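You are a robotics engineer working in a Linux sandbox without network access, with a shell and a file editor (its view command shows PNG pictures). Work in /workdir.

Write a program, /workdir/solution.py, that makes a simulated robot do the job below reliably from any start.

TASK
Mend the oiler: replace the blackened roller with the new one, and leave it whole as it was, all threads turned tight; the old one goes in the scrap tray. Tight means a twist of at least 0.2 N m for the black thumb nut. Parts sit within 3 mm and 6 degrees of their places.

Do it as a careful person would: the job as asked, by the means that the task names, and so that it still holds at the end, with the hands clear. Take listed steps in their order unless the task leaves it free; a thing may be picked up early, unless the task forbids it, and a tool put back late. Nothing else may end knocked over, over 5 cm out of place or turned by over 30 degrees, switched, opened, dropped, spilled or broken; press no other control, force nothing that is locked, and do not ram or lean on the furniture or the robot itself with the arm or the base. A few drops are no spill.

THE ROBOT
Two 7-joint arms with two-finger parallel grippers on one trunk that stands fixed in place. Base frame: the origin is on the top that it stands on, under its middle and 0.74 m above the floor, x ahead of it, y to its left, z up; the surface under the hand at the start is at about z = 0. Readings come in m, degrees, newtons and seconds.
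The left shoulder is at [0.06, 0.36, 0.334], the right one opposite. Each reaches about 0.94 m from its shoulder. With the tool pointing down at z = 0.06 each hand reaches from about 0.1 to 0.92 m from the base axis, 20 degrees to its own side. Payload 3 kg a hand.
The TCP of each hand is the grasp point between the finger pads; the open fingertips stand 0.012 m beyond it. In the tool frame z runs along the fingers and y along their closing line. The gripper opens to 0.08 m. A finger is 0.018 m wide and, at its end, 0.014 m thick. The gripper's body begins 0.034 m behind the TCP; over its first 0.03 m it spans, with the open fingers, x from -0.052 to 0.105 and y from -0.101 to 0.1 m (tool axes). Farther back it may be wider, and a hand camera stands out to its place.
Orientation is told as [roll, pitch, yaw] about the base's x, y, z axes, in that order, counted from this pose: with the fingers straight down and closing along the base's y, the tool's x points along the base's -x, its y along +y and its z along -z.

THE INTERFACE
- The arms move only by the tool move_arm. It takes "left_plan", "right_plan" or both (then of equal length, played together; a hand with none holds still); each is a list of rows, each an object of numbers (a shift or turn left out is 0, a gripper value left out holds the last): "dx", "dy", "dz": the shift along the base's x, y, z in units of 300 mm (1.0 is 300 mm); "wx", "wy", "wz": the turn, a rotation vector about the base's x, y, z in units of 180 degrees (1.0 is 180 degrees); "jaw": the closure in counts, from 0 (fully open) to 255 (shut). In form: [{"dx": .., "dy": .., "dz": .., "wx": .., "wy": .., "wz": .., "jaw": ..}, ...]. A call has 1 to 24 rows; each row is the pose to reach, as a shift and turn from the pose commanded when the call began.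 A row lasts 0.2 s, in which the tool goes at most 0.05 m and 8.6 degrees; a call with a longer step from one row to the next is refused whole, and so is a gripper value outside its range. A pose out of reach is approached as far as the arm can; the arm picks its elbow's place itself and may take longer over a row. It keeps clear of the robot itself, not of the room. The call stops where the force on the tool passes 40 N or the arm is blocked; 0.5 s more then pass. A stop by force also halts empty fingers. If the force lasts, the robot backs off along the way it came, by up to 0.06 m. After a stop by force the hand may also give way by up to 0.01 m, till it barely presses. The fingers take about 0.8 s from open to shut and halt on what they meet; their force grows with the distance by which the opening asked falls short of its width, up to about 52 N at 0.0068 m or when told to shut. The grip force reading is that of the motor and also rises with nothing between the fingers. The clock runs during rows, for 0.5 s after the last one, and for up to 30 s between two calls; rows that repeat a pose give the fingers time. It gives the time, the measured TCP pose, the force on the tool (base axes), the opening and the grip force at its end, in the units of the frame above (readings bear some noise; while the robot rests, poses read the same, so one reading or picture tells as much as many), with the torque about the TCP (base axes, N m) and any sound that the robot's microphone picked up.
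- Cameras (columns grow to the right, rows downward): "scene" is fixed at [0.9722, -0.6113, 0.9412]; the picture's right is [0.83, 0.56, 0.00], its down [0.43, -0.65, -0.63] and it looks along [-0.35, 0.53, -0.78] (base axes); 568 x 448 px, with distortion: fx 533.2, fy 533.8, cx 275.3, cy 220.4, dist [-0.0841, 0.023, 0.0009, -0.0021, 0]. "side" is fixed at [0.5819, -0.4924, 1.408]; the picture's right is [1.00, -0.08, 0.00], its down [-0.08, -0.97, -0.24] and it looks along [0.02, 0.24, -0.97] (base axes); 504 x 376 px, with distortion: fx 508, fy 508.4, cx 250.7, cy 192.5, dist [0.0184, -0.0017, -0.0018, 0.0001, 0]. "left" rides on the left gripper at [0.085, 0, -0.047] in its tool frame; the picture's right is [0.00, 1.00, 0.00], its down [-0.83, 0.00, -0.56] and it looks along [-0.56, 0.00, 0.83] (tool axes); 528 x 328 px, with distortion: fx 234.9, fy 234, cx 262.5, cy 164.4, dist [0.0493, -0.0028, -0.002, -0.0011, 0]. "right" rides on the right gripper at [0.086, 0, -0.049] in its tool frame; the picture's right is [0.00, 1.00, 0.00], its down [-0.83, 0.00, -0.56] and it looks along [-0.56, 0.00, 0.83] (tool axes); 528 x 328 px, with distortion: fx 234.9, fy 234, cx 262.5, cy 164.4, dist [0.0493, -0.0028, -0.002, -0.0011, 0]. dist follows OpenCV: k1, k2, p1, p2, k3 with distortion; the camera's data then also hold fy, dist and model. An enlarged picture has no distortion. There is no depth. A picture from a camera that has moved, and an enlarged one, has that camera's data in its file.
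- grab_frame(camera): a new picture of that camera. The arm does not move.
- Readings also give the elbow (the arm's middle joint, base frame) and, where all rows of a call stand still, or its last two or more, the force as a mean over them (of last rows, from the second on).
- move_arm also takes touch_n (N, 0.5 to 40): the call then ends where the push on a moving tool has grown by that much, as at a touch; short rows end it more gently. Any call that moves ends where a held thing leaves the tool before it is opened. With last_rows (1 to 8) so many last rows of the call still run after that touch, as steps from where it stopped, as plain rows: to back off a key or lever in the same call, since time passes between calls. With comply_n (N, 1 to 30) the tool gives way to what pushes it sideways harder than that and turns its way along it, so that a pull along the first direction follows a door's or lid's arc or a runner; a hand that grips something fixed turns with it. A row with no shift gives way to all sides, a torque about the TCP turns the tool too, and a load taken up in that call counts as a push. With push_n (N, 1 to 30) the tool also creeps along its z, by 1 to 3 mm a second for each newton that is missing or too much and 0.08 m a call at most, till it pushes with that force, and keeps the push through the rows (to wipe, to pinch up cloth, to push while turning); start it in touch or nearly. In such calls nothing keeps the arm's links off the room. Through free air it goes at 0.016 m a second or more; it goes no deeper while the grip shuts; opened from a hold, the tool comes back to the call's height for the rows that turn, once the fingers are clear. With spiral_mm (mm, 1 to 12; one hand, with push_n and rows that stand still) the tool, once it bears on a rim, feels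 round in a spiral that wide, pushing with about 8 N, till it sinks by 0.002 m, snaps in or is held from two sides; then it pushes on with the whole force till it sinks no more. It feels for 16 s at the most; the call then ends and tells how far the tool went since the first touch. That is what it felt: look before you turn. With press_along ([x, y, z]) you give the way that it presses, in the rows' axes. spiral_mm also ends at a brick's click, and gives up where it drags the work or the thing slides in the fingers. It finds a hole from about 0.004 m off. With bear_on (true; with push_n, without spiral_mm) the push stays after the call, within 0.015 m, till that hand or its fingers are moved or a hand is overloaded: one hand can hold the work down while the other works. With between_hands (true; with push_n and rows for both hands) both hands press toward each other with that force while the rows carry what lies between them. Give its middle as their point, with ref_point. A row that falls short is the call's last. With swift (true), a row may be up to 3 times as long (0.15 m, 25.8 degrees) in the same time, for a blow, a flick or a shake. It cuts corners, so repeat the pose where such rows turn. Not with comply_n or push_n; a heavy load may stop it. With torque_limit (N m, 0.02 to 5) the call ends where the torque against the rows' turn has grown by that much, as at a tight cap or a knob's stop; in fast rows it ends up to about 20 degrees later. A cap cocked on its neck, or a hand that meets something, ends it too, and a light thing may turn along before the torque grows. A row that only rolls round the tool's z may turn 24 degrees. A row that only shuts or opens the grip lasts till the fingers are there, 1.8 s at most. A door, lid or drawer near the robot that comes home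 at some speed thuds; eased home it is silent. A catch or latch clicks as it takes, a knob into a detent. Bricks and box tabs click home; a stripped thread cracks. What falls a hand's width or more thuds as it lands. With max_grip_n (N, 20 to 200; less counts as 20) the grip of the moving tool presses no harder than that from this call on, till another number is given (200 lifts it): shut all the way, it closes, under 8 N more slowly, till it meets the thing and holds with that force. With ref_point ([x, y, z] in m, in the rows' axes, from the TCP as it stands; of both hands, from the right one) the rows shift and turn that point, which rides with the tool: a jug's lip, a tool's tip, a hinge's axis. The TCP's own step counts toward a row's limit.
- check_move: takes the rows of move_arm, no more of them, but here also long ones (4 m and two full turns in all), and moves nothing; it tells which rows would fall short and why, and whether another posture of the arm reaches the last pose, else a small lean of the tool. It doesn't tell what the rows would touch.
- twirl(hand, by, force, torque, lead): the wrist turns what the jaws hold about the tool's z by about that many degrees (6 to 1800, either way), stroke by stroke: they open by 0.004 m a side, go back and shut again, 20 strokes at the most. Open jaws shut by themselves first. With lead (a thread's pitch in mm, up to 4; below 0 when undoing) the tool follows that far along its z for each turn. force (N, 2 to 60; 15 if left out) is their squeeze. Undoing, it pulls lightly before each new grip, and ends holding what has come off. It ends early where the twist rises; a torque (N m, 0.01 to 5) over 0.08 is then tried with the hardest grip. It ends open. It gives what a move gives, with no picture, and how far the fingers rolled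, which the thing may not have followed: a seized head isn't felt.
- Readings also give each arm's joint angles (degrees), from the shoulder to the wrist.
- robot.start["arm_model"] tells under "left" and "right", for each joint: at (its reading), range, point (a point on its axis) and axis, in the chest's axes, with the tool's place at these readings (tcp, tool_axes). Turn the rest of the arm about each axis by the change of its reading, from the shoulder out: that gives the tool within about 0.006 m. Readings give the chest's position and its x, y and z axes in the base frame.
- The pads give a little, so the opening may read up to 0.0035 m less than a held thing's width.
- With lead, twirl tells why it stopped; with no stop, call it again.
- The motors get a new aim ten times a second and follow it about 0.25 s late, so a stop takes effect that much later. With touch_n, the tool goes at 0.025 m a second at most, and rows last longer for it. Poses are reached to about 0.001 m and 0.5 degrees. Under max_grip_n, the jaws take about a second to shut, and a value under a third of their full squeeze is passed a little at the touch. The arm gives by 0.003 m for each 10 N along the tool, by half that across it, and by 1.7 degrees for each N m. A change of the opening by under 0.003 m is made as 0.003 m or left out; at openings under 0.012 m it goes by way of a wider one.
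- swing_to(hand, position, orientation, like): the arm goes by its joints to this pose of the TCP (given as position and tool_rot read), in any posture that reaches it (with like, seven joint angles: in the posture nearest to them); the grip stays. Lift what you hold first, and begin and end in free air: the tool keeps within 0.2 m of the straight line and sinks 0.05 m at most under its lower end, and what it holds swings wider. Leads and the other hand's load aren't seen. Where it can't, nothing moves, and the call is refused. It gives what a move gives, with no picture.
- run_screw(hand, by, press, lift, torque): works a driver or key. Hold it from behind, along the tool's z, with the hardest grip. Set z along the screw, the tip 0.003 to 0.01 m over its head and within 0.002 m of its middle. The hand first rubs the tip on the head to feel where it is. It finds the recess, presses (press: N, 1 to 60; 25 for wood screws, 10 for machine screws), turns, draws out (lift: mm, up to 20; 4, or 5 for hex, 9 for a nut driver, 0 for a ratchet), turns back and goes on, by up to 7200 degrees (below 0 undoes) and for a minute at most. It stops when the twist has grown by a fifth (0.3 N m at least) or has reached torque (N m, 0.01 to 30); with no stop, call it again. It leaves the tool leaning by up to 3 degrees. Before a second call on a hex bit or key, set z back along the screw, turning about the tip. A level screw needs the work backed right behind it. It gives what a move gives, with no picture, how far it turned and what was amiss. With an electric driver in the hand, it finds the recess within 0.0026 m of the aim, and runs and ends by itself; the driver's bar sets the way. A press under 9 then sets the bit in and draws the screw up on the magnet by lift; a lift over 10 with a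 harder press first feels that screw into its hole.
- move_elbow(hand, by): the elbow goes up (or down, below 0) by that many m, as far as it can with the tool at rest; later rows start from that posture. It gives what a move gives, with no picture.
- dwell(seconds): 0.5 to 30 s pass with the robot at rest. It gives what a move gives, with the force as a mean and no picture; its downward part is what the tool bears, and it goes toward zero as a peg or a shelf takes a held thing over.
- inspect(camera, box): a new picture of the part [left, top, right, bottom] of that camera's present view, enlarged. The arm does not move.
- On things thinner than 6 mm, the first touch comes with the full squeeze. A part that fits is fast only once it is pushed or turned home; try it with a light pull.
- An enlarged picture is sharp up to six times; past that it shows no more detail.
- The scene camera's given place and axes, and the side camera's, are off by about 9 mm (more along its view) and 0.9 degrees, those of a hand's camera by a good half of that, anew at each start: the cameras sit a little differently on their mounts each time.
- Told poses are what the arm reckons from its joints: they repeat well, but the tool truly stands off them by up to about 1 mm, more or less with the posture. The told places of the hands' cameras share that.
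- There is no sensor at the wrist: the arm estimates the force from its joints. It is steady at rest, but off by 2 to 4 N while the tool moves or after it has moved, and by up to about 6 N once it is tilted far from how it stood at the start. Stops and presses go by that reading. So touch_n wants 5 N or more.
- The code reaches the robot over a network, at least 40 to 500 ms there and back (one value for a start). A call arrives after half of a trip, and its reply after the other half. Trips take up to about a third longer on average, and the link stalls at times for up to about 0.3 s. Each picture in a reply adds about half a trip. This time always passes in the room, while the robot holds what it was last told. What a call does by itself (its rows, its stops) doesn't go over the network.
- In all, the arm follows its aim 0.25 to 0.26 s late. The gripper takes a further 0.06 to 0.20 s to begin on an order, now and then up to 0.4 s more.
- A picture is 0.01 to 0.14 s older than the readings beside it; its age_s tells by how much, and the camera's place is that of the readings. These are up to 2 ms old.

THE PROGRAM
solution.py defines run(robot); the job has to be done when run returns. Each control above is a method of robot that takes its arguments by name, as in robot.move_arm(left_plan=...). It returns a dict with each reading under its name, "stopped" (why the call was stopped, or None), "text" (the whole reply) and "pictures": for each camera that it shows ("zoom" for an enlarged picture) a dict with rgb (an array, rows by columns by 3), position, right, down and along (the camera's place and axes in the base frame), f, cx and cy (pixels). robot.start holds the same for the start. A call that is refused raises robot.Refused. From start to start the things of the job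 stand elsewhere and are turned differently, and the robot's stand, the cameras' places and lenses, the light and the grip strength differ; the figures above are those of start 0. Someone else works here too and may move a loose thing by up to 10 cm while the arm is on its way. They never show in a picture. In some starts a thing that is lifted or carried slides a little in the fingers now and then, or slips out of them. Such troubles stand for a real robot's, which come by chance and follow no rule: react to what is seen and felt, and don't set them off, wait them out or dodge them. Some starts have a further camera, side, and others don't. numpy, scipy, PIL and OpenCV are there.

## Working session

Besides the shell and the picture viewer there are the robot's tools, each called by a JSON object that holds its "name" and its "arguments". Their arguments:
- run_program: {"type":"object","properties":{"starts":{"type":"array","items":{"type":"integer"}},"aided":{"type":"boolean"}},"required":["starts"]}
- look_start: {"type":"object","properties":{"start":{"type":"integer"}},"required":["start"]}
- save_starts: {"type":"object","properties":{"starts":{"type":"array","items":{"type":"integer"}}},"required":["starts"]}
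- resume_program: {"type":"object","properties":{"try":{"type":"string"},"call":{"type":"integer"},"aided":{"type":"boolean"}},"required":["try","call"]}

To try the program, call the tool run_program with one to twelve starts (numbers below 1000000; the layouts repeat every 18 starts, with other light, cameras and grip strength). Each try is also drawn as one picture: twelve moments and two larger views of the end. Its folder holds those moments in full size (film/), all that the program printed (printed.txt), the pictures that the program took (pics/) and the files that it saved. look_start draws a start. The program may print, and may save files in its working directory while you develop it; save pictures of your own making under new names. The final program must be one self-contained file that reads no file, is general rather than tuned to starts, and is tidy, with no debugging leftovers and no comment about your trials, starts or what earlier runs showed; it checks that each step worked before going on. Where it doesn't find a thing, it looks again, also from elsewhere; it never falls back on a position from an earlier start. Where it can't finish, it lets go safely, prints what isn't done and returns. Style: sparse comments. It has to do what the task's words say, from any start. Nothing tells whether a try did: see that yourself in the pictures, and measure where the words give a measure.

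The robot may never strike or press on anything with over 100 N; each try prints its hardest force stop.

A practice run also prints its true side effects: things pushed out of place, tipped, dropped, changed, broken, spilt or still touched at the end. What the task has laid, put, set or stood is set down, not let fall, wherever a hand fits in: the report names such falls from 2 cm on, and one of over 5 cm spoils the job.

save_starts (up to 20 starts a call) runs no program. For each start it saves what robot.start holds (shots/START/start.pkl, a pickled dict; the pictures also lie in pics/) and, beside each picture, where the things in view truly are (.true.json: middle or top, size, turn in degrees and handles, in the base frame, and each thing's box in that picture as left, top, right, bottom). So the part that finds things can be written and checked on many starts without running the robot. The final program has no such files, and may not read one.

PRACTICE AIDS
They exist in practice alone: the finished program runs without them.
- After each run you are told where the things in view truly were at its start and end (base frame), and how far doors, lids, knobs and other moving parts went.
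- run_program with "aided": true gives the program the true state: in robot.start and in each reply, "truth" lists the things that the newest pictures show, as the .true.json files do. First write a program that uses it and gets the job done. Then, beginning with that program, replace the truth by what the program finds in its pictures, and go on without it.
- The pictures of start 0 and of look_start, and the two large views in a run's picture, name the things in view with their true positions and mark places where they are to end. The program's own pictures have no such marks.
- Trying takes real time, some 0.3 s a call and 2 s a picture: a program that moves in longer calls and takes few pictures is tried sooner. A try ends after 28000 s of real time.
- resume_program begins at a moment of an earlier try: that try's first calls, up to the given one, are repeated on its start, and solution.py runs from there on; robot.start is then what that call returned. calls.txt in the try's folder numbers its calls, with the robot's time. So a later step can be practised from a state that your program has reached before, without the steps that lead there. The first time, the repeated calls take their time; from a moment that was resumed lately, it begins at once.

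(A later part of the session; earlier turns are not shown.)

```bash
cd /workdir; cat src/a_core.py src/b_parts.py src/e_grips.py
```

```text
"""Mends the strip oiler: takes it apart, swaps the lower roller and builds it up again."""
from contextlib import suppress
from copy import copy
from dataclasses import dataclass, replace

import cv2
import numpy as np
from scipy.optimize import differential_evolution
from scipy.spatial import ConvexHull, KDTree
from scipy.spatial.transform import Rotation

CARRY = 0.165       # height of the TCP at which a held part clears the whole oiler
HIGH = 0.36         # height of the TCP at which the hand clears the leaflet
STEEPEST = 47       # degrees by which the hand may lean


class Mishap(Exception):
    """A step did not work, but may be tried again."""


class Failure(Exception):
    """The job cannot go on."""


# ---------------------------------------------------------------- geometry

def frame(place=(0, 0, 0), yaw=0.0):
    pose = np.eye(4)
    pose[:3, :3] = Rotation.from_euler('z', yaw, degrees=True).as_matrix()
    pose[:len(place), 3] = place
    return pose


def motion(step):
    """Pose from a shift (m) and a rotation vector (rad)."""
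    pose = frame(step[:3])
    pose[:3, :3] = Rotation.from_rotvec(step[3:]).as_matrix()
    return pose


def turned(roll=0.0, pitch=0.0, yaw=0.0):
    return frame(yaw=yaw) @ motion((0, 0, 0, 0, np.radians(pitch), 0)) @ motion((0, 0, 0, np.radians(roll), 0, 0))


def flattened(pose):
    return frame(pose[:2, 3], yaw_of(pose))


def lifted(pose, by):
    return frame((0, 0, by)) @ pose


def backed(pose, by):
    return pose @ frame((0, 0, by))


def at_height(pose, height):
    return lifted(pose, height - pose[2, 3])


def apply(pose, points):
    return np.asarray(points, float) @ pose[:3, :3].T + pose[:3, 3]


def yaw_of(pose):
    return np.degrees(np.arctan2(pose[1, 0], pose[0, 0]))


def tilt_of(pose):
    return np.degrees(np.arccos(np.clip(pose[2, 2], -1, 1)))


def wrap(angle, period=360):
    return (angle + period / 2) % period - period / 2


def lattice(*axes):
    return np.stack(np.meshgrid(*axes, indexing='ij'), -1).reshape(-1, len(axes))


inverse = np.linalg.inv
norm = np.linalg.norm


class Solid:
    """The convex hull of some corners, with sample points along its edges."""

    def __init__(self, corners):
        hull = ConvexHull(corners)
        self.corners = hull.points
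        self.planes = np.unique(hull.equations.round(7), axis=0)
        samples = []
        for i, k in np.ndindex(hull.neighbors.shape):
            sides = hull.equations[[i, hull.neighbors[i, k]]]
            bend = sides[0, :3] @ sides[1, :3]
            if i < hull.neighbors[i, k] and bend < 0.9999:
                a, b = hull.points[np.delete(hull.simplices[i], k)]
                count = int(np.ceil(norm(b - a) / 0.002))
                samples += [(*(a + (b - a) * (n + 0.5) / count), *(b - a) / norm(b - a), *sides.ravel(), bend)
                            for n in range(count)]
        samples = np.array(samples)
        self.samples, self.sides, self.sharp = samples[:, :6], samples[:, 6:14].reshape(-1, 2, 4), samples[:, 14] < 0.5

    def edges(self, eye):
        facing = self.sides @ np.r_[eye, 1] > 0
        return self.samples[facing.any(1) & (self.sharp | ~facing.all(1))]

    def hides(self, points, eye):
        rate = (eye - points) @ self.planes[:, :3].T + 1e-12
        cross = -(points @ self.planes[:, :3].T + self.planes[:, 3] + 0.0002) / rate
        return np.where(rate < 0, cross, 0).max(1).clip(0) < np.where(rate > 0, cross, 1).min(1)


def box(x, y, z):
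    """A box between two values along each axis; a single value is a half width."""
    return Solid(lattice(*[(-span, span) if np.isscalar(span) else span for span in (x, y, z)]))


def rod(radius, ends, chamfer=0.0, centre=(0, 0), axis=2):
    angles = np.linspace(0, 2 * np.pi, 36 if radius > 0.008 else 20, endpoint=False)
    circle = np.c_[np.cos(angles), np.sin(angles)]
    rings = {(ends[0], radius - chamfer), (ends[0] + chamfer, radius),
             (ends[1] - chamfer, radius), (ends[1], radius - chamfer)}
    return Solid(np.vstack([np.insert(centre + r * circle, axis, level, 1) for level, r in sorted(rings)]))


def corners(shape, pose=np.eye(4)):
    return apply(pose, np.vstack([solid.corners for solid in shape]))


def wires(shape, pose):
    return apply(pose, np.vstack([solid.samples[::3, :3] for solid in shape]))


def overlap(points, things):
    """How deep the points lie in the table or in any of the things, each a shape and a pose."""
    depths = [-(apply(inverse(pose), points) @ solid.planes[:, :3].T + solid.planes[:, 3]).max(1).min()
              for shape, pose in things for solid in shape]
    return max(-points[:, 2].min(), *depths)


def contour(shape, eye, stride):
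    """The points of a shape's edges that are seen from the eye, and their directions."""
    edges = np.vstack([solid.edges(eye) for solid in shape])[::stride]
    for solid in shape:
        edges = edges[~solid.hides(edges[:, :3], eye)]
    return edges[:, :3], edges[:, 3:]


# ---------------------------------------------------------------- the things of the job

@dataclass(eq=False)
class Part:
    """A loose thing; its origin is the middle of its underside, with x along its length."""
    name: str
    colour: tuple           # least and most log(R/G), log(B/G) and log(G), counted from the table's
    shape: list
    patch: tuple            # half length and half width of the coloured area seen from above
    middle: float           # height of that area
    width: float = 0.0      # between the fingers
    grasp: float = 0.0      # height of the TCP over the origin
    falls: tuple = ()       # the rolls, pitches and yaws with which it may lie after a fall
    rests: tuple = ()       # the pitches at which it can stand, each with the tilt from which it settles there
    proof: float = 0.58     # the share of its edges that has to be seen where it lies after a fall
    pose: np.ndarray = None
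    seat: np.ndarray = None
    lost: bool = False      # the pose is only a guess

    @property
    def long(self):
        return self.patch[0] > self.patch[1]

    @property
    def opening(self):
        return self.width + 0.012

    @property
    def seated(self):
        return self.pose is self.seat and not self.lost

    @property
    def on_table(self):
        return self.pose is not None and self.pose[2, 3] == 0 and self.pose[2, 2] > 0.9999 and not self.lost

    def place(self, pose):
        """Takes a measured pose, made exact where the part is in its seat or stands on the table."""
        if self.shape is ROLLER:
            spin = np.degrees(np.arctan2(pose[2, 1], pose[2, 2]))
            pose = pose @ frame((0, 0, 0.015)) @ turned(roll=-spin) @ frame((0, 0, -0.015))
        if self.pose is not None and pose[:3, 0] @ self.pose[:3, 0] < 0:
            pose = pose @ frame(yaw=180)
        if tilt_of(pose) < (12 if self.shape is NUT else 4):
            error = inverse(self.seat) @ pose
            if abs(pose[2, 3]) < 0.003:
                pose = flattened(pose)
            elif norm(error[:3, 3]) < 0.004 and (self.shape is NUT or abs(error[1, 0]) < 0.07):
                pose = self.seat
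            elif self.shape is NUT:
                pose = frame(apply(pose, (0, 0, self.middle)) - (0, 0, self.middle))
        self.pose, self.lost = pose, False


SHEEN = ((-0.08, -0.16, -1.3), (0.08, 0.15, 0.8))
WOOD = ((-0.055, -0.12, -1.3), (0.055, 0.09, 0.6))
WHITE = ((-0.24, 0.06, 0.0), (-0.02, 0.36, 2.0))
YELLOW = ((0.0, -2.0, -1.3), (0.45, -0.35, 2.0))
BRASS = ((0.0, -2.0, -1.8), (0.6, -0.25, 2.0))
RED = ((0.4, -0.5, -2.2), (1.6, 0.6, 1.0))
BLUE = ((-1.3, 0.48, -2.0), (-0.3, 1.5, 1.0))
STEEL = ((-0.3, 0.1, -0.9), (-0.04, 0.45, 2.0))
BLACK = ((-0.36, 0.14, -3.0), (-0.06, 0.6, 0.1))
SOOT = ((-0.2, -0.05, -3.0), (0.12, 0.4, -0.4))

STUDS = np.array([[-0.057, -0.018], [0.057, 0.018]])
STUD_TOP, POST_TOP, BASE_TOP, TRAY_FLOOR = 0.118, 0.092, 0.0095, 0.004
PEAKS = [(0, 0, 0.138), (*STUDS[0], STUD_TOP), (*STUDS[1], STUD_TOP)]
THREAD, LEAD, LOOSE = 0.006, 0.00075, 0.033     # a nut's whole travel, its travel in a stroke, an opening clear of it
BASE = [box(0.1, 0.036, (0, BASE_TOP))]
PLATE = lattice(np.arange(-0.096, 0.097, 0.008), np.arange(-0.032, 0.033, 0.008), [BASE_TOP])
POSTS = [box((x, x + 0.013), (y, y + 0.0225), (BASE_TOP, POST_TOP))
         for x in (-0.0635, 0.0505) for y in (-0.028, 0.0055)]
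FRAME = BASE + POSTS + [rod(0.003, (POST_TOP, STUD_TOP), centre=stud) for stud in STUDS]
ROLLER = [rod(radius, ends, 0.001, (0, 0.015), axis=0)
          for radius, ends in ((0.015, (-0.048, 0.048)), (0.005, (0.0475, 0.072)), (0.005, (-0.072, -0.0475)))]
WICK = [box(0.0478, 0.0118, (0.005, 0.0148)), box(0.046, 0.01, (0, 0.005)),
        box((0.0478, 0.0658), 0.005, (0.005, 0.0148)), box((-0.0658, -0.0478), 0.005, (0.005, 0.0148))]
TRAY = [box(0.055, 0.018, (TRAY_FLOOR, TRAY_FLOOR + 0.0002)), box(0.099, 0.0535, (0.0288, 0.029))]


def bridge_shape(z=0.0):
    return [box(0.07, 0.028, (z, z + 0.008)), rod(0.012, (z + 0.013, z + 0.042), 0.001),
            rod(0.014, (z + 0.042, z + 0.046), 0.001)]


def nut_shape(z=0.0, centre=(0, 0)):
    return [rod(0.012, (z + 0.004, z + 0.014), centre=centre)]


BRIDGE = bridge_shape() + [rod(0.0034, (0.0078, 0.008), centre=stud) for stud in STUDS]
NUT = nut_shape() + [rod(0.007, (0, 0.004)), rod(0.0033, (0, 0.0002)), rod(0.0033, (0.0138, 0.014))]
WHOLE = BASE + POSTS + bridge_shape(POST_TOP) + nut_shape(0.1, STUDS[0]) + nut_shape(0.1, STUDS[1])


def roller(name, colour):
    return Part(name, colour, ROLLER, (0.048, 0.015), 0.018, 0.03, 0.018, ([0], range(-40, 41, 10), [0]), [(0, 15)])


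def wick_bar():
    return Part('wick bar', RED, WICK, (0.056, 0.011), 0.009, 0.024, 0.014,
                (range(0, 360, 45), range(-45, 46, 15), [0]), [(0, 15), (90, 0), (-90, 0)], 0.52)


def bridge():
    return Part('bridge', BRASS, BRIDGE, (0.014, 0.014), 0.03, 0.028, 0.032,
                (range(-120, 121, 20), range(-30, 31, 15), range(0, 180, 12)), [(0, 50)], 0.45)


def thumb_nut(which):
    return Part(f'{which} thumb nut', BLACK, NUT, (0.0115, 0.0115), 0.009, 0.024, 0.0145,
                ([0], range(0, 181, 45), range(0, 360, 60)), [(0, 30), (90, 20), (-90, 20)], 0.62)


def fingers(opening):
    """The fingers in the hand's frame: origin at the TCP, z up, and x the way that its camera looks."""
    profile = ((0.002, -0.013), (0.016, -0.013), (0.031, 0.025), (0.031, 0.04), (0.002, 0.04))
    return [Solid([(x, side * (opening / 2 + y), z) for x in (-0.0105, 0.0105) for y, z in profile])
            for side in (-1, 1)]


# ---------------------------------------------------------------- ways to hold a part

def plain_grasps(part):
    top = (0, 0, part.grasp)
    if part.shape is NUT:
        return [(frame(top, yaw), 0) for yaw in range(0, 360, 30)]
    if part.shape is BRIDGE:
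        return [(frame(top, yaw), 0 if yaw % 180 == 90 else 0.02) for yaw in range(0, 360, 45)]
    lifts = (0, 0.006) if part.shape is ROLLER and part.on_table else [0]
    return [(frame(top, yaw) @ frame((-shift, 0, lift)), 0.03 * abs(shift - 0.008) + lift)
            for yaw, shift, lift in lattice((0, 180), np.arange(-0.036, 0.037, 0.004), lifts)]


def leaning_grasps(part):
    if part.long:
        ways = lattice(np.arange(-0.04, 0.041, 0.01), (0, 90), (0, 180))
    else:
        uphill = np.degrees(np.arctan2(part.pose[2, 1], part.pose[2, 0]))
        ways = lattice([0], [0], uphill + np.arange(0, 360, 15 if part.on_table else 30))
    floor = corners(part.shape, part.pose)[:, 2].min()
    for shift, roll, yaw in ways:
        for lean in range(-180, 180, 5):
            hand = part.pose @ frame((shift, 0, part.middle)) @ turned(roll, 0, yaw) @ turned(pitch=lean)
            if abs(hand[2, 1]) < 0.3 and tilt_of(hand) < STEEPEST:
                lift = max(floor + 0.002 - underside(hand), 0)
                grasp = inverse(part.pose) @ lifted(hand, lift)
                if lift < 0.015:
                    yield grasp, (laying(part, inverse(grasp))[1] + 0.03 * abs(shift) + 0.01 * abs(hand[2, 1])
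                                  + 0.2 * lift + min(abs(lean), 30) / 10000 + 0.005 * part.on_table)


def grasps(part):
    """The ways to take a part, as the hand's pose in the part's frame, each with its cost, cheapest first."""
    options = plain_grasps(part) if part.seated or part.on_table else []
    return sorted(options + ([] if part.seated else list(leaning_grasps(part))), key=lambda option: option[1])


def laying(part, hold):
    """The hand's pose over the origin that sets a part held like this down as upright as may be, and its cost."""
    if part.shape is NUT:
        hold = hold @ frame(yaw=np.degrees(np.arctan2(-hold[1, 0], hold[1, 1])))
    points = corners(part.shape, hold)
    for pitch, give in part.rests:
        exact = turned(pitch=pitch) @ inverse(hold)
        axis = np.cross(exact[:3, 2], (0, 0, 1))
        for tilt in range(0, give + 1, 5):
            hand = at_height(motion(np.r_[0, 0, 0, axis * np.radians(tilt) / (norm(axis) + 1e-9)]) @ exact, 0)
            touch = -apply(hand, points)[:, 2].min()
            drop = max(-underside(hand) - touch, 0)
            if tilt_of(hand) < STEEPEST and drop < 0.005:
                hand = inverse(flattened(hand)) @ at_height(hand, touch + drop)
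                return hand, 0.008 * (pitch != 0) + tilt / 10000 + 0.5 * drop
    return frame((0, 0, max(-points[:, 2].min(), 0.013))), 0.02
```

```bash
cd /workdir; cat src/c_view.py src/d_table.py src/e_arm.py
```

```text
# ---------------------------------------------------------------- pictures

class View:
    """A picture with its camera; the mount is the correction of the camera's told place."""

    def __init__(self, picture, mount=np.eye(4), wood=None):
        self.rgb = np.asarray(picture['rgb'], np.float32)
        self.smooth = cv2.GaussianBlur(self.rgb, (0, 0), 0.7)
        self.told = frame(picture['position'])
        self.told[:3, :3] = np.array([picture['right'], picture['down'], picture['along']]).T
        self.mount = mount
        self.focal = np.array([picture['f'], picture.get('fy', picture['f'])])
        self.centre = np.array([picture['cx'], picture['cy']])
        self.dist = picture.get('dist', np.zeros(5))
        self.usable = np.zeros(self.rgb.shape[:2], np.uint8)
        self.usable[2:-2, 2:-2] = 1
        self.screens = []
        red, green, blue = np.moveaxis(np.log(self.smooth + 4), 2, 0)
        tint = np.dstack([red - green, blue - green, green])
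        self.wood = np.median(tint[(red - blue > 0.17) & (red - blue < 0.7)], 0) if wood is None else wood
        self.tint = tint - self.wood
        wooden = self.coloured(SHEEN)[..., None]
        nearby = cv2.blur(np.dstack([self.tint * wooden, wooden]), (71, 71))
        self.tint -= np.maximum(nearby[..., :3] / (nearby[..., 3:] + 0.03), -0.25)

    @property
    def pose(self):
        return self.told @ self.mount

    def project(self, points, nudge=np.eye(4)):
        local = apply(inverse(self.pose @ nudge), points)
        x, y = np.moveaxis(local[..., :2] / np.maximum(local[..., 2:], 1e-3), -1, 0).clip(-3, 3)
        k1, k2, p1, p2 = self.dist[:4]
        r = x * x + y * y
        gain = 1 + k1 * r.clip(0, 2) + k2 * r.clip(0, 2) ** 2
        bent = np.stack([x * gain + 2 * p1 * x * y + p2 * (r + 2 * x * x),
                         y * gain + 2 * p2 * x * y + p1 * (r + 2 * y * y)], -1)
        return bent * self.focal + self.centre

    def coloured(self, colour):
        return ((self.tint > colour[0]) & (self.tint < colour[1])).all(2).astype(np.float32)

    def without(self, shape, pose, margin=1):
        """This view with whatever the shape covers left out."""
        view = copy(self)
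        view.usable = self.usable.copy()
        for solid in shape:
            outline = cv2.convexHull(self.project(apply(pose, solid.corners)).astype(np.int32))
            cv2.fillConvexPoly(view.usable, outline, 0)
            cv2.polylines(view.usable, [outline], True, 0, margin)
        return view

    def behind(self, things):
        """This view with the knowledge that these things, each a shape and a pose, hide what is behind them."""
        view = copy(self)
        view.screens = [(solid, inverse(pose)) for shape, pose in things for solid in shape]
        return view

    @staticmethod
    def sample(image, pixels, how=cv2.INTER_LINEAR):
        return cv2.remap(image, pixels.astype(np.float32), None, how)

    def shows(self, pixels):
        return self.sample(self.usable, pixels, cv2.INTER_NEAREST) > 0

    def sees(self, points):
        seen = self.shows(self.project(points)[None])[0]
        for solid, into in self.screens:
            seen &= ~solid.hides(apply(into, points), apply(into, self.pose[:3, 3]))
        return seen


class Probe:
    """The contrast of pictures across the edges of a shape, within some pixels of where they should be."""

    def __init__(self, views, shape, pose, reach, stride=1):
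        self.steps = np.arange(-reach - 1, reach + 1.1, 0.5)
        self.lines, contrast = [], []
        for view in views:
            points, tangents = contour(shape, apply(inverse(pose), view.pose[:3, 3]), stride)
            keep = view.sees(apply(pose, points))
            keep[0] = True
            pixels = view.project(apply(pose, points[keep]))
            along = view.project(apply(pose, (points + 1e-4 * tangents)[keep])) - pixels
            along /= norm(along, axis=1)[:, None] + 1e-12
            across = along[:, ::-1] * [1, -1]
            line = pixels[:, None] + self.steps[:, None] * across[:, None]
            colour = sum(view.sample(view.smooth, line + k * along[:, None]) for k in (-1.5, 0, 1.5)) / 3
            slope = norm(np.gradient(colour, 0.5, axis=1), axis=2) * 100 / (colour.mean(2) + 40)
            contrast.append(slope * view.shows(line))
            self.lines.append((view, points[keep], pixels, across))
        self.contrast = np.vstack(contrast)

    def shift(self, pose, nudge=np.eye(4)):
        return np.hstack([((view.project(apply(pose, points), nudge) - pixels) * across).sum(1)
                          for view, points, pixels, across in self.lines])

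    def peaks(self):
        """Offset and weight of the best edge along each search line."""
        c = self.contrast
        left, middle, right = c[:, :-2], c[:, 1:-1], c[:, 2:]
        steps = self.steps[1:-1]
        merit = ((middle > left) & (middle >= right)) * middle / (middle + 8) * np.exp(-(steps / steps[-1]) ** 2)
        rows, best = np.arange(len(c)), merit.argmax(1)
        left, middle, right = left[rows, best], middle[rows, best], right[rows, best]
        offset = steps[best] + (0.25 * (left - right) / np.minimum(left - 2 * middle + right, -1e-6)).clip(-0.25, 0.25)
        return offset, (merit.max(1) > 0) * middle ** 2 / (middle ** 2 + 16)

    def support(self):
        offset, weight = self.peaks()
        return float(np.mean(weight * np.exp(-offset ** 2 / 2))) if len(offset) >= 12 else 0.0


def derivative(function, spread):
    return np.array([function(step) - function(-step) for step in np.diag(spread) * 0.01]).T * 50


def solve(residual, weight, spread, scale):
    """Robust least squares; spread is the expected size of each unknown."""
    slope, start = derivative(residual, spread), residual(np.zeros(len(spread)))
    step = np.zeros(len(spread))
    for _ in range(8):
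        trust = weight / (1 + ((start + slope @ step) / scale) ** 2)
        step = -np.linalg.solve(slope.T @ (slope * trust[:, None]) + np.eye(len(step)), slope.T @ (trust * start))
    return step * spread


def spread_of(shift, turn):
    return np.r_[np.broadcast_to(shift, 3), np.radians(np.broadcast_to(turn, 3))]


def search(views, shape, pose, spread, count):
    """Distinct poses within the spread at which the shape's edges meet the most contrast."""
    draws = np.random.default_rng(0).uniform(-1, 1, (2500, 6))
    probe = Probe(views, shape, pose, 40, len(views))
    slope = derivative(lambda step: probe.shift(pose @ motion(step)), spread)
    blur = max(1.0, 0.08 * np.median(norm(slope, axis=1)))
    merit = cv2.GaussianBlur(probe.contrast / (probe.contrast + 8), (0, 1), 2 * blur)
    shifts = draws @ slope.T
    cells = (2 * (shifts - probe.steps[0])).round().astype(int).clip(0, len(probe.steps) - 1)
    merit = merit[np.arange(len(merit)), cells].mean(1)
    for _ in range(count):
        best = merit.argmax()
        merit[np.abs(shifts - shifts[best]).mean(1) < 1.5 * blur] = 0
        yield pose @ motion(draws[best] * spread)


def refine(views, shape, pose, spread, stride=1):
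    pose = next(search(views, shape, pose, spread * 0.3, 1))
    for reach in (4, 2.5, 2):
        probe = Probe(views, shape, pose, reach, stride)
        offset, weight = probe.peaks()
        pose = pose @ motion(solve(lambda step: probe.shift(pose @ motion(step)) - offset, weight, spread, reach / 4))
    return pose, Probe(views, shape, pose, 2, stride).support()


def best_of(sightings):
    return max(sightings, key=lambda sighting: sighting[1], default=(None, 0))


def fit(views, shape, guess, spread, tries=3):
    """The pose of a shape near a guess, and the share of its edges that the pictures bear out."""
    starts = [guess, *search(views, shape, guess, spread, tries)]
    return best_of(refine(views, shape, start, spread) for start in starts)


def patches(views, colour, patch, heights, centre, radius, count):
    """Places near the centre where a patch of that colour and size stands out, each with its score."""
    cell = max(0.002, radius / 160)
    steps = np.arange(-radius, radius, cell)
    points = lattice(centre[0] + steps, centre[1] + steps, [0]).reshape(len(steps), -1, 3)
    size = int((np.hypot(*patch[:2]) + 0.016) / cell)
    around = lattice(*[np.arange(-size, size + 1) * cell] * 2, [0]).reshape(2 * size + 1, -1, 3)
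    kernels = {}
    for yaw in np.arange(0, 180, 7.5) if patch[0] > patch[1] else [0]:
        beyond = (np.abs(apply(frame(yaw=-yaw), around)[..., :2]) - patch[:2]).max(2)
        inside, ring = beyond < 0, (beyond > 0.004) & (beyond < 0.014)
        kernels[yaw] = inside / inside.sum() - ring / ring.sum()
    masks = [(2 * view.coloured(colour) - 1) * view.usable for view in views]
    best, where = np.zeros(points.shape[:2]), np.zeros((*points.shape[:2], 2))
    for height in heights:
        match = np.mean([view.sample(mask, view.project(points + (0, 0, height))) for view, mask in zip(views, masks)], 0)
        for yaw, kernel in kernels.items():
            score = cv2.filter2D(match, -1, kernel, borderType=0) / 2
            where[score > best] = height, yaw
            best = np.maximum(best, score)
    for _ in range(count):
        at = np.unravel_index(best.argmax(), best.shape)
        if best[at] < 0.3 / np.sqrt(len(views)):
            return
        yield frame((*points[at][:2], where[at][0]), where[at][1]), best[at]
        best[norm(points - points[at], axis=2) < 1.5 * patch[0]] = 0


def find(view, part, centre, radius):
    """Sightings of a long part that stands upright on the table, as (pose, quality)."""
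    for place, score in patches([view], part.colour, part.patch, [part.middle], centre, radius, 3):
        pose, support = fit([view], part.shape, at_height(place, 0), spread_of((0.008, 0.008, 0.001), (0, 0, 8)), 2)
        yield pose, np.sqrt(support * score)


def likely_poses(views, part, place, count=30):
    """The ways for a fallen part to lie at a patch of its colour that agree best with the colours round it."""
    points = np.vstack([0.8 * solid.samples[::5, :3] + 0.2 * solid.corners.mean(0) for solid in part.shape])
    shifts = np.arange(-0.036, 0.037, 0.006) if part.long else [0]
    poses = np.array([[place @ turned(*angles) @ frame((shift, 0, -part.middle)) for shift in shifts]
                      for angles in lattice(*part.falls)])
    points = np.array([apply(pose, points) for pose in poses.reshape(-1, 4, 4)])
    score = -10.0 * (points[..., 2].min(1) < -0.01)
    for view in views:
        mask = np.maximum(view.coloured(part.colour), view.coloured(STEEL) * (part.shape is BRIDGE))
        score = score + view.sample(cv2.GaussianBlur(mask, (0, 0), 1.5), view.project(points)).mean(1)
    score = score.reshape(poses.shape[:2])
    return [poses[k, score[k].argmax()] for k in np.argsort(-score.max(1))[:count]]


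def identify(views, part, guesses, things):
    """The pose near one of the guesses that the pictures bear out best without its lying inside other things."""
    sightings = [fit(views, part.shape, guess, spread_of((0.006, 0.005, 0.006), (15, 10, 10)), 1) for guess in guesses]
    return best_of((pose, support - 60 * max(overlap(corners(part.shape, pose), things) - 0.0015, 0))
                   for pose, support in sightings)


def calibrate(views, shape, guesses):
    """Joint fit of a standing shape's pose and the mount of the hand camera that saw it."""
    pose, mount = frame(guesses[0][:2, 3], yaw_of(guesses[0])), views[0].mount
    spread = np.r_[spread_of((0.02, 0.02, 0), (0, 0, 5)), spread_of(0.01, 2)]
    for reach in (2, 3, 3, 2, 2):
        probes = [Probe([view], shape, guess, reach) for view, guess in zip(views, guesses)]
        offset, weight = np.hstack([probe.peaks() for probe in probes])

        def residual(step):
            moved, nudge = pose @ motion(step[:6]), motion(step[6:])
            return np.hstack([probe.shift(moved, nudge) for probe in probes]) - offset

        step = solve(residual, weight, spread, reach / 3)
        pose, mount = pose @ motion(step[:6]), mount @ motion(step[6:])
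        guesses = [pose] * len(views)
        for view in views:
            view.mount = mount
    return pose, mount, np.median([Probe([view], shape, pose, 2).support() for view in views])


class Table:
    """A map of how high the things on the table may stand; what has not been seen counts as cluttered."""
    CELL, CLUTTER, TALL = 0.0025, 0.033, 0.3

    def __init__(self, centre):
        steps = np.arange(-0.55, 0.55, self.CELL)
        self.points = lattice(centre[0] + steps, centre[1] + steps, [0]).reshape(len(steps), -1, 3)
        self.height = np.full(self.points.shape[:2], self.CLUTTER)

    def blobs(self, mask, area):
        _, labels, stats, _ = cv2.connectedComponentsWithStats(mask.astype(np.uint8))
        return mask & (stats[:, cv2.CC_STAT_AREA] * self.CELL ** 2 > area)[labels]

    def update(self, view, overview=False):
        """Enters what a view shows; only an overview tells what is tall, that is, large and white."""
        pixels = view.project(self.points)
        eye = view.pose[:3, 3]
        seen = view.shows(pixels) & (norm(self.points[..., :2] - eye[:2], axis=2) < 1.5 * eye[2])
        seen = (cv2.erode(seen.astype(np.uint8), np.ones((3, 3))) > 0) & (overview | (self.height < self.TALL))
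        tint = cv2.GaussianBlur(view.sample(view.tint, pixels), (0, 0), 0.8)
        edged = np.hypot(*np.gradient(tint[..., 2])) > 0.12
        cluttered = self.blobs(seen & (edged | ((tint < WOOD[0]) | (tint > WOOD[1])).any(2)), 1.5e-4)
        self.height[seen & ~cluttered] = 0
        self.height[cluttered] = np.maximum(self.height[cluttered], self.CLUTTER)
        if overview:
            white = (cluttered & (tint[..., 2] > 0.38) & (tint[..., 0] < 0.02)).astype(np.uint8)
            tall = self.blobs(cv2.morphologyEx(white, cv2.MORPH_CLOSE, np.ones((5, 5))) > 0, 0.015)
            for outline in cv2.findContours(tall.astype(np.uint8), cv2.RETR_EXTERNAL, cv2.CHAIN_APPROX_SIMPLE)[0]:
                cv2.fillConvexPoly(self.height, cv2.convexHull(outline), self.TALL)

    def distance_to_tall(self, places):
        tall = self.points[::2, ::2][self.height[::2, ::2] == self.TALL]
        return KDTree(np.vstack([tall, (9, 9, 0)])[:, :2]).query(np.asarray(places)[:, :2])[0]

    def tops(self):
        _, labels = cv2.connectedComponents((self.height == 0).astype(np.uint8))
        bare = labels == 1 + np.bincount(labels.ravel(), minlength=2)[1:].argmax()
        return np.dstack([self.points[..., :2], np.maximum(self.height, self.CLUTTER)])[::2, ::2][~bare[::2, ::2]]


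def blue_places(pictures):
    """The places on the table that look bluest in these pictures."""
    points = lattice(np.arange(0.2, 0.9, 0.005), np.arange(-0.5, 0.5, 0.005), [0.02]).reshape(140, -1, 3)
    blue = 0
    for view in map(View, pictures):
        pixels = view.project(points)
        blue = blue + cv2.GaussianBlur(view.sample(view.coloured(BLUE), pixels) * view.shows(pixels), (0, 0), 8)
    while blue.max() > 0.03:
        place = points[np.unravel_index(blue.argmax(), blue.shape)]
        yield place[:2]
        blue[norm(points - place, axis=2) < 0.2] = 0


# ---------------------------------------------------------------- the arm

def hand_blocks(opening):
    """The hand as blocks that reach from x0 to x1, from y0 to y1 on either side, and upward from z0."""
    pad = opening / 2
    return ((-0.01, 0.01, pad, pad + 0.015, -0.012), (-0.01, 0.01, pad, pad + 0.022, 0.003),
            (-0.011, 0.011, pad, pad + 0.028, 0.016), (-0.021, 0.021, -1, 0.102, 0.034),
            (-0.031, 0.031, -1, 0.102, 0.045), (0.03, 0.053, -1, 0.017, 0.045),
            (-0.111, -0.075, -1, 0.013, 0.042), (-0.085, -0.03, -1, 0.006, 0.068), (-0.08, 0.08, -1, 0.08, 0.11))


def clearance(hand, opening, tops):
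    """How far the hand at this pose stays from things of which the tops are given."""
    x, y, z = apply(inverse(hand), tops).T
    y = np.abs(y)
    return min(np.max([x0 - x, x - x1, y0 - y, y - y1, z0 - z], 0).min(initial=1)
               for x0, x1, y0, y1, z0 in hand_blocks(opening))


def underside(hand):
    """The height of the lowest point of the hand at this pose."""
    along, across, up, height = hand[2]
    return height + min(min(x0 * along, x1 * along) - y1 * abs(across) + z0 * up
                        for x0, x1, _, y1, z0 in hand_blocks(0.036))


class Arm:
    def __init__(self, robot, side):
        self.robot, self.side, self.reading = robot, side, robot.start
        self.sign = 1 if side == 'left' else -1
        self.shoulder = np.array([0.06, 0.36 * self.sign, 0.334])
        self.load = None        # the width of what the fingers should be holding

    @property
    def pose(self):
        pose = frame(self.reading[self.side + '_position'])
        pose[:3, :3] = Rotation.from_euler('xyz', self.reading[self.side + '_tool_rot'], degrees=True).as_matrix()
        return pose

    @property
    def height(self):
        return self.pose[2, 3]

    @property
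    def opening(self):
        return self.reading[self.side + '_opening']

    @property
    def force(self):
        return norm(self.reading[self.side + '_ft_force'])

    @property
    def torque(self):
        return self.reading[self.side + '_ft_torque'][2]

    @property
    def slipped(self):
        return self.load is not None and self.opening < self.load - 0.006

    def bearing(self, place):
        return np.degrees(np.arctan2(place[1] - self.shoulder[1], place[0] - self.shoulder[0]))

    def twist(self, hand):
        """How far the last joint stands from the middle of its range, counter-clockwise from above."""
        return wrap(yaw_of(hand) - self.bearing(hand[:2, 3]) + 45 * self.sign)

    def twisted(self, place, twist):
        return frame(place, self.bearing(place) - 45 * self.sign + twist)

    def wrist(self, hand):
        up = hand[:3, 2]
        flange = hand[:3, 3] + 0.21 * up
        outward = flange - self.shoulder - ((flange - self.shoulder) @ up) * up
        return flange - 0.088 * outward / norm(outward)

    def slack(self, hand):
        """By how much the pose lies within the arm's reach."""
        up, wrist = hand[:3, 2], self.wrist(hand) - self.shoulder
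        span = norm(wrist)
        forearm = np.arccos(min((span ** 2 + 0.0475) / (0.786 * span), 1)) - np.arcsin(wrist[2] / span)
        bend = np.degrees(np.arctan2(up[2], -up[:2] @ wrist[:2] / norm(wrist[:2])) - forearm) - 12
        folded = 0.205 + 0.002 * tilt_of(hand)
        return min(0.712 - span, span - folded, (150 - abs(self.twist(hand))) / 1000, (bend + 30) / 1000)

    def play(self, rows, **options):
        try:
            self.reading = self.robot.move_arm(**{self.side + '_plan': rows}, **options)
        except self.robot.Refused as refusal:
            raise Mishap(refusal) from None
        if self.slipped:
            raise Mishap('the part slipped out of the fingers')
        if self.reading['stopped'] and not options:
            raise Mishap(self.reading['stopped'])

    @staticmethod
    def row(shift=(0, 0, 0), turn=(0, 0, 0)):
        return dict(zip(('dx', 'dy', 'dz', 'wx', 'wy', 'wz'), np.r_[np.divide(shift, 0.3), np.divide(turn, 180)].tolist()))

    @staticmethod
    def jaw(opening):
        return {'jaw': int(np.clip(round(255 * (1 - opening / 0.08)), 0, 255))}

    def path(self, goal, pace=0.035):
        """Poses along an arc round the shoulder, turning the way that the last joint allows."""
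        start = self.pose
        ends = np.array([(self.bearing(p[:2, 3]), norm(p[:2, 3] - self.shoulder[:2]), p[2, 3]) for p in (start, goal)])
        sweep, outward, rise = ends[1] - ends[0]
        turn = self.twist(goal) - self.twist(start) + sweep
        lean = Rotation.from_matrix((inverse(frame(yaw=turn) @ start) @ goal)[:3, :3]).as_rotvec()
        length = norm([np.radians(sweep) * ends[:, 1].max(), outward, rise])
        count = int(max(length / pace, (abs(turn) + np.degrees(norm(lean))) / 8.3)) + 1
        path = []
        for share in np.linspace(0, 1, count + 1):
            bearing, radius, height = ends[0] + share * (ends[1] - ends[0])
            pose = frame(yaw=share * turn) @ start @ motion(np.r_[0, 0, 0, share * lean])
            pose[:3, 3] = apply(frame(self.shoulder[:2], bearing), (radius, 0, height))
            path.append(pose)
        return path

    def go(self, goal, pace=0.035):
        path = self.path(goal, pace)
        for first in range(0, len(path) - 1, 20):
            origin, *poses = path[first:first + 21]
            rows = [self.row(p[:3, 3] - origin[:3, 3],
                             Rotation.from_matrix(p[:3, :3] @ origin[:3, :3].T).as_rotvec(degrees=True)) for p in poses]
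            self.play(rows + rows[-1:])

    def near(self, goal, within):
        return norm(self.pose[:3, 3] - goal[:3, 3]) < within

    def settle(self, goal):
        """Corrects the hand's pose; tells whether it came near the goal."""
        for slack in (1, 1.5, 2):
            error = inverse(self.pose) @ goal
            if norm(error[:2, 3]) < 0.0003 * slack and abs(yaw_of(error)) < 0.2 * slack and tilt_of(error) < 0.4 * slack:
                if abs(error[2, 3]) < 0.001:
                    break
            self.go(goal)
        return self.near(goal, 0.004)

    def rise(self, height=CARRY):
        if self.height < height - 0.005:
            self.go(at_height(self.pose, height), 0.02)

    def lower(self, height, beyond=0.0, up=(0, 0, 1)):
        """Goes down along a line, slowly at last; tells whether the hand got to that height before it met something."""
        way = -np.divide(up, up[2])
        for _ in range(4):
            before = self.height
            drop = before - height + beyond
            depths = np.r_[np.arange(0.005, drop - 0.006, 0.005), drop - np.array([0.006, 0.004, 0.002, 0.001, 0, 0])]
            self.play([self.row(way * depth) for depth in depths[depths > 0][:24]] or [self.row()], touch_n=7)
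            if self.height < height + 0.004 - beyond or self.height > before - 0.002 or self.force > 9:
                break
        return self.height < height + 0.004

    def feel_in(self):
        """Feels for the hole with what bears on its rim."""
        self.play([self.row()] * 3, push_n=8, spiral_mm=3)

    def grip(self, opening):
        self.play([self.jaw(opening)])

    def spin(self, opening, angle, rise=0.0, step=23.0):
        """Sets the fingers, then rolls the hand."""
        count = int(abs(angle) / step) + 1
        rows = [self.row((0, 0, rise * k / count), (0, 0, angle * k / count)) for k in range(1, count + 1)]
        self.play([self.jaw(opening)] + rows)

    def resistance(self, opening):
        """The mean torque that the hand meets in short clockwise turns."""
        self.grip(opening)
        torques = []
        for _ in range(10):
            self.play([self.row(turn=(0, 0, -3.5)), self.row(turn=(0, 0, -7))])
            torques.append(self.torque)
        return np.mean(torques)
```

```bash
cd /workdir; sed -n 1,330p src/f_job.py
```

```text
# ---------------------------------------------------------------- what is known of the bench

class Bench:
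    """The things of the job, where they are, and the looking that keeps this up to date."""

    def __init__(self, robot):
        self.robot = robot
        self.arms = {side: Arm(robot, side) for side in ('left', 'right')}
        self.arm = self.oiler = self.table = self.wood = None
        self.mount = np.eye(4)
        self.snags = []                        # poses on the way to which the hand has met something unseen
        self.held, self.hold = None, None      # the part in the hand, and its pose in the hand's frame
        self.old, self.new = roller('blackened roller', SOOT), roller('new roller', WHITE)
        self.upper, self.wick, self.bridge = roller('yellow roller', YELLOW), wick_bar(), bridge()
        self.nuts = [thumb_nut('first'), thumb_nut('second')]
        self.tray = Part('scrap tray', RED, TRAY, (0.099, 0.054), 0.024)
        self.parts = [self.old, self.new, self.upper, self.wick, self.bridge, *self.nuts, self.tray]

    def things(self, *but):
        """The shapes and poses of what is known to stand about."""
        return [(FRAME, self.oiler)] + [(p.shape, p.pose) for p in self.parts if p.pose is not None and p not in but]

    def surfaces(self, but=None):
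        """Points on what is known to stand about."""
        return np.vstack([apply(self.oiler, PLATE), *(wires(*thing) for thing in self.things(but))])

    def obstacles(self, centre, radius, known=None, but=None):
        """The tops of all that stands near a place; the oiler and the known part count by their shapes alone."""
        tops = self.table.tops()
        for shape, pose in [(BASE, self.oiler)] + ([(known.shape, known.pose)] if known else []):
            into = inverse(flattened(pose))
            outline, points = corners(shape, into @ pose)[:, :2], apply(into, tops)[:, :2]
            tops = tops[((points < outline.min(0) - 0.017) | (points > outline.max(0) + 0.017)).any(1)]
        tops = np.vstack([tops, self.surfaces(but)])
        return tops[norm(tops[:, :2] - centre[:2], axis=1) < radius]

    def travel(self, goal, height=CARRY):
        """Brings the hand over a goal, high enough for it and its load, and higher past anything tall."""
        arm = self.arm
        load = corners(self.held.shape, self.hold) if self.held else np.zeros((1, 3))
        hang = max(pose[2, 3] - min(underside(pose), apply(pose, load)[:, 2].min()) for pose in arm.path(goal))
        top = max(corners(*thing)[:, 2].max() for thing in self.things())
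        goal = at_height(goal, max(height, top + hang + 0.008))
        arm.rise(goal[2, 3])
        gaps = self.table.distance_to_tall([pose[:3, 3] for pose in arm.path(goal)])
        if gaps.min() < min(0.14, gaps[0], gaps[-1]) - 0.01 and goal[2, 3] < HIGH:
            arm.rise(HIGH)
            arm.go(at_height(goal, HIGH))
        arm.go(goal)

    def look(self):
        arm = self.arm
        view = View(self.robot.grab_frame(camera=arm.side)['pictures'][arm.side], self.mount, self.wood)
        return view.without(fingers(arm.opening), arm.pose)

    def circle(self, centre, height):
        """Four views of a place, from all round."""
        arm, views = self.arm, []
        outward = centre - arm.shoulder[:2]
        place = arm.shoulder[:2] + outward * np.clip(norm(outward), 0.36, 0.72) / norm(outward)
        if self.table.distance_to_tall([place])[0] < 0.13:
            height = max(height, 0.3)
        for twist in sorted((-135, -45, 45, 135), reverse=bool(arm.twist(arm.pose) > 0)):
            self.travel(arm.twisted(place, twist), height)
            views.append(self.look())
        return views

    def unknown(self, view, wanted=None):
        """The view without the things whose places are known, save the one that is wanted."""
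        for shape, pose in self.things(wanted):
            view = view.without(shape, pose, 5)
        return view.without(self.held.shape, self.arm.pose @ self.hold, 21) if self.held else view

    def use_arm(self, side):
        if self.arm is not self.arms[side]:
            idle = self.arms['left' if side == 'right' else 'right']
            idle.rise(HIGH + 0.05)
            idle.go(frame((0.38, 0.5 * idle.sign, 0.45)))
            self.arm = self.arms[side]
            self.arm.grip(0.08)
        self.arm.rise(HIGH)

    def find_oiler(self):
        scan = [(x, y) for x in (0.6, 0.4) for y in (-0.15, 0.15, -0.4, 0.4)]
        for place in [*blue_places(self.robot.start['pictures'].values())][:3] + scan:
            for _ in range(2):
                self.use_arm('left' if place[1] > 0 else 'right')
                self.arm.go(self.arm.twisted((*place, HIGH), -45))
                views = [self.look()]
                pose, support = best_of(
                    fit(views, WHOLE, at_height(guess, 0), spread_of((0.015, 0.015, 0.012), (0, 0, 6)))
                    for guess, _ in patches(views, STEEL, (0.07, 0.028), [0.1], place, 0.2, 3))
                if support < 0.55:
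                    break
                place = pose[:2, 3]
                if place[1] * self.arm.sign > -0.03:
                    return flattened(pose)
        raise Mishap('the oiler was not found')

    def survey(self):
        """Looks at the oiler from all round, which gives its pose and the true place of the hand's camera."""
        rough, views, guesses = self.find_oiler(), [], []
        for twist, ahead, aside, height in ((-135, 0.02, 0.05, HIGH), (-45, 0.02, -0.05, HIGH), (45, 0.02, 0.05, HIGH),
                                            (135, 0.02, -0.05, HIGH), (135, 0, 0.03, 0.21), (45, 0.02, -0.03, 0.21),
                                            (-45, 0, 0.03, 0.21), (-135, 0.02, -0.03, 0.21)):
            self.arm.go(self.arm.twisted((*rough[:2, 3], height), twist) @ frame((-ahead, aside)))
            view = self.look()
            guess, support = fit([view], WHOLE, rough, spread_of((0.018, 0.018, 0.012), (0, 0, 3)), 5)
            if support > 0.55:
                views.append(view)
                guesses.append(guess)
        if len(views) < 4:
            raise Mishap('the oiler was not seen clearly')
        oiler, mount, support = calibrate(views, WHOLE, guesses)
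        if support < 0.55:
            raise Mishap('the views of the oiler do not agree')
        self.oiler, self.mount, self.wood = oiler, mount, np.median([view.wood for view in views], 0)
        places = [(0, 0, z) for z in (0.015, 0.015, 0.045, 0.075, POST_TOP)] + [(*stud, 0.1) for stud in STUDS]
        for part, place in zip(self.parts, places):
            part.seat = oiler @ frame(place)
            part.pose = None if part is self.new else part.seat
        self.table = Table(oiler[:2, 3])
        missing = [part for part in (self.tray, self.new) if not self.recognise(part, views[:4], oiler[:2, 3], 0.5)]
        for view in views[:4]:
            self.table.update(self.unknown(view), overview=True)
        for part in missing:
            self.locate(part)
        return True

    def recognise(self, part, views, centre, radius):
        """Takes the best sighting of a part on the table as its pose, if it is good enough."""
        pose, quality = best_of(seen for view in views for seen in find(self.unknown(view, part), part, centre, radius))
        if quality < (0.56 if part is self.tray else 0.66):
            return False
        part.pose = flattened(pose)
        return True

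    def confirm(self, part, view, enough):
        """Measures a part anew where it is thought to stand; false if it should be seen there but is not."""
        view = view.behind(self.things(part, self.tray))
        if view.sees(wires(part.shape, part.pose)).mean() < 0.4:
            return True
        spread = spread_of((0.004, 0.004, 0), (0, 0, 0 if part in self.nuts else 2))
        pose, support = fit([view], part.shape, part.pose, spread)
        if support > enough:
            part.pose = pose
        return support > enough

    def apart(self, part, views):
        """The views without the other things that have the part's colour."""
        for other in self.parts:
            if other is not part and other.colour is part.colour and other.pose is not None:
                points = corners(other.shape)
                hull = box(*zip(points.min(0), points.max(0)))
                views = [view.without([hull], other.pose, 7) for view in views]
        return views

    def examine(self, part, centre):
        """Measures from close by how a part lies near a place, if it does."""
        things = self.things(part, self.tray)
        views = [view.behind(things) for view in self.apart(part, self.circle(centre, 0.21))]
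        guesses = [] if part.pose is None else [part.pose]
        for place, _ in patches(views, part.colour, part.patch, np.arange(0.005, 0.135, 0.005), centre, 0.14, 2):
            guesses += likely_poses(views, part, place)
        pose, support = identify(views, part, guesses + [part.seat] * (part not in self.nuts), things)
        if support < part.proof:
            return False
        part.place(pose)
        for view in views:
            self.table.update(self.unknown(view))
        return True

    def locate(self, part):
        """Looks for a part however it lies: where it was last, then from high up all round."""
        centres = [self.oiler[:2, 3] + (x, y * self.arm.sign) for x, y in ((0, 0), (0.15, 0.25), (-0.2, 0.25), (-0.2, -0.2))]
        if part.pose is not None:
            if part is not self.tray and self.examine(part, part.pose[:2, 3]):
                return
            centres.insert(0, part.pose[:2, 3])
        for centre in centres:
            views = self.circle(centre, HIGH)
            if part is self.tray:
                found = self.recognise(part, views, centre, 0.4)
            else:
                spots = patches(self.apart(part, views), part.colour, part.patch, np.arange(0.01, 0.135, 0.01), centre, 0.35, 3)
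                found = any(self.examine(part, place[:2, 3]) for place, _ in spots if place[0, 3] > 0.2)
            if found:
                return
        raise Failure(f'the {part.name} was not found')

    def check_hold(self):
        """Measures how the held part sits in the fingers."""
        part, hand, views = self.held, self.arm.pose, [self.look()]
        shape = [Solid(apply(self.hold, solid.corners)) for solid in part.shape]
        turn = (1, 5, 8) if part is self.bridge else 0 if part in self.nuts and tilt_of(self.hold) < 3 else (0, 6, 1)
        for pitches, enough in (([0], 0.5), (range(-50, 51, 10), 0.6)):
            pose, support = best_of(fit(views, shape, hand @ turned(pitch=pitch), spread_of((0.007, 0.001, 0.007), turn), 5)
                                    for pitch in pitches)
            if support > enough:
                self.hold = inverse(hand) @ pose @ self.hold
                return


# ---------------------------------------------------------------- where to grip and where to lay things

class Planner(Bench):
    def margin(self, hand, opening, tops):
        """The room that hand and wrist have at a pose, or how well that pose and the way to it are in reach, if less."""
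        above = backed(hand, 0.06)
        slack = min(self.arm.slack(hand), self.arm.slack(at_height(above, max(above[2, 3], CARRY))) + 0.005)
        wrist = norm(apply(self.oiler, PEAKS) - self.arm.wrist(hand), axis=1).min() - 0.075 - 0.002 * tilt_of(hand)
        return min(slack, wrist, clearance(hand, opening, tops)) if slack > 0 else slack - 0.02

    def snag_cost(self, hand):
        marks = ((0, 0.03, 0), (0, -0.03, 0), (0, 0, 0.05))
        return sum(0.03 * np.exp(-(norm(apply(hand, marks) - apply(snag, marks), axis=1).mean() / 0.025) ** 2)
                   for snag in self.snags)

    def best_goal(self, part, hold, goals, tops):
        """The hand's pose that brings a part held like this to one of the goals with most room, and that room."""
        hands = [goal @ inverse(hold) for goal in goals]
        steepest = STEEPEST if part is self.old else 6
        margins = [self.margin(hand, part.opening, tops) if tilt_of(hand) < steepest else -0.05 for hand in hands]
        best = np.argmax([min(margin, 0.006) - 1e-5 * k for k, margin in enumerate(margins)])
        return hands[best], margins[best]

    def goals(self, part):
        """Where a part may end, best first, and what stands round there."""
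        if part is self.old:
            goals = [self.tray.pose @ frame((x, 0, TRAY_FLOOR), yaw) for x in (0, -0.01, 0.01) for yaw in (0, 180)]
            return goals, self.obstacles(self.tray.pose[:2, 3], 0.2, self.tray)
        goals = [part.seat @ frame(yaw=yaw) for yaw in ((0, 180) if part is self.new else (0,))]
        return goals, wires(FRAME, self.oiler)

    def aim(self, part):
        """The hand's pose that brings the held part to its goal, or None if that takes another grip."""
        if part in self.nuts:
            hand = self.arm.twisted(part.seat[:3, 3], 135) @ frame(-self.hold[:3, 3])
            return lifted(hand, THREAD) if tilt_of(self.hold) < 3 else None
        hand, margin = self.best_goal(part, self.hold, *self.goals(part))
        return hand if margin > 0.001 else None

    def plan_grasp(self, part, for_good):
        tops = self.obstacles(part.pose[:2, 3], 0.17, part)
        goals = self.goals(part) if for_good and part not in self.nuts else None
        best, best_merit = None, -np.inf
        for grasp, cost in grasps(part):
            if best_merit > 0.06 - cost:
                break
            hand = part.pose @ grasp
            here = self.margin(hand, part.opening, tops)
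            there = self.best_goal(part, inverse(grasp), *goals)[1] if goals and here > -0.01 else 0.006 * (not goals)
            merit = 10 * min(here, 0.003) + np.clip(here, 0, 0.006) + 0.018 * (there > 0.002) + np.clip(there, -0.02, 0.006)
            merit -= cost + self.snag_cost(hand) + abs(self.arm.twist(hand) - self.arm.twist(self.arm.pose)) / 2e5
            if merit > best_merit:
                best, best_merit = grasp, merit
        if best is None:
            raise Failure(f'the {part.name} cannot be gripped as it lies')
        return best

    def free_spot(self, part):
        """The hand's pose for laying the held part on bare table, with room for it and for taking it again."""
        arm, laid = self.arm, replace(part)
        down = laying(part, self.hold)[0]
        laid.place(down @ self.hold)
        again = [inverse(down) @ laid.pose @ grasp for grasp, _ in grasps(laid)[:2]] or [np.eye(4)]
        tops = self.obstacles(self.oiler[:2, 3], 0.8)
        anything = KDTree(tops[:, :2])
        low, high = corners(part.shape).min(0), corners(part.shape).max(0)
        feet = np.vstack([apply(self.hold, lattice(*map(np.linspace, low, high, (9, 4, 2)))),
                          [(0, side * (part.opening / 2 + 0.014), 0) for side in (-1, 1)]])
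        places = self.oiler[:3, 3] + lattice(*[np.arange(-0.42, 0.43, 0.015)] * 2, [0])
        places = places[places[:, 0] > 0.28]
        upright = laid.on_table and tilt_of(down) < 15
        awkward = np.maximum(np.abs(norm(places[:, :2] - arm.shoulder[:2], axis=1) - 0.54) - (0.13 if upright else 0.04), 0)
        cost = (0.06 * norm(places - self.oiler[:3, 3], axis=1) + 0.5 * awkward
                + 0.4 * np.maximum(0.2 - self.table.distance_to_tall(places), 0))
        options = []
        for turn in range(-135, 181, 45):
            hand = frame(yaw=yaw_of(arm.pose) + turn) @ down
            room = anything.query((places[:, None] + apply(hand, feet))[..., :2])[0].min(1)
            merit = np.minimum(room, 0.045 if laid.on_table else 0.09) + 2 * np.minimum(room, 0.03) - cost
            for k in np.flatnonzero(room > 0.008):
                pose = frame(places[k]) @ hand
                strain = abs(turn) / 30000 + max(abs(arm.twist(pose)) - 115, 0) / 500 + self.snag_cost(pose)
                options.append((strain - merit[k], pose))
        options.sort(key=lambda option: option[0])

        def roomy(pose, enough, spare):
            if self.margin(pose, 0, tops[:0]) < enough:
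                return False
            near = tops[anything.query_ball_point(pose[:2, 3], 0.2)]
            high = near[:, 2] > 0.05
            return clearance(pose, part.opening, near[high]) > enough and clearance(pose, part.opening, near[~high]) > spare

        for demands, regrips in (((0.02, 0.004), again), ((0.005, 0.001), again), ((0.005, 0.001), [np.eye(4)])):
            for _, hand in options:
                if roomy(hand, *demands) and any(roomy(hand @ regrip, *demands) for regrip in regrips):
                    return hand
        raise Failure(f'there is no room for the {part.name}')

    def firm_obstacles(self, part):
        """What surely stands in the way round a part: the known things and whatever is tall."""
        tops = self.table.tops()
        tops = np.vstack([tops[tops[:, 2] == Table.TALL], self.surfaces(part)])
        return tops[norm(tops[:, :2] - part.pose[:2, 3], axis=1) < 0.3]

    def cramped(self, part, hand):
        """Whether something is in the way of this grasp, or it has been tried in vain."""
        return clearance(hand, part.opening, self.firm_obstacles(part)) < -0.001 or self.snag_cost(hand) > 0.015

    def shifts(self, part, tops):
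        """The shifts over the table that would leave more room for gripping a part, best first."""
        own, anything = wires(part.shape, part.pose), KDTree(tops[:, :2])
        hands = [part.pose @ grasp for grasp, _ in grasps(part)[::3]]
        yaws = [*(yaw_of(self.oiler) + np.arange(0, 360, 45)), *(yaw_of(part.pose) + np.arange(0, 360, 90))]
        shifts = [np.zeros(3)] + [frame(yaw=yaw)[:3, 0] * length for yaw in yaws for length in (0.05, 0.075, 0.1)]
        contacts = np.array([(anything.query((own + shift)[:, :2])[0] < 0.003).sum() for shift in shifts])
        room = [max((self.margin(frame(shift) @ hand, part.opening, tops) for hand in hands), default=0) for shift in shifts]
        merit = np.minimum(room, 0.02) - 0.02 * norm(shifts, axis=1)
        return [shifts[k] for k in np.argsort(-merit) if merit[k] > merit[0] + 0.003 and contacts[k] <= contacts[0]]

    def plan_shove(self, part):
        """The pose from which the shut fingers best push a part into the open, and the shift; None if there is none."""
        middle, own = apply(part.pose, (0, 0, part.middle)), wires(part.shape, part.pose)
        anything, firm = self.obstacles(middle, 0.3, part, part), self.firm_obstacles(part)

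        def start_of(style, shift):
```

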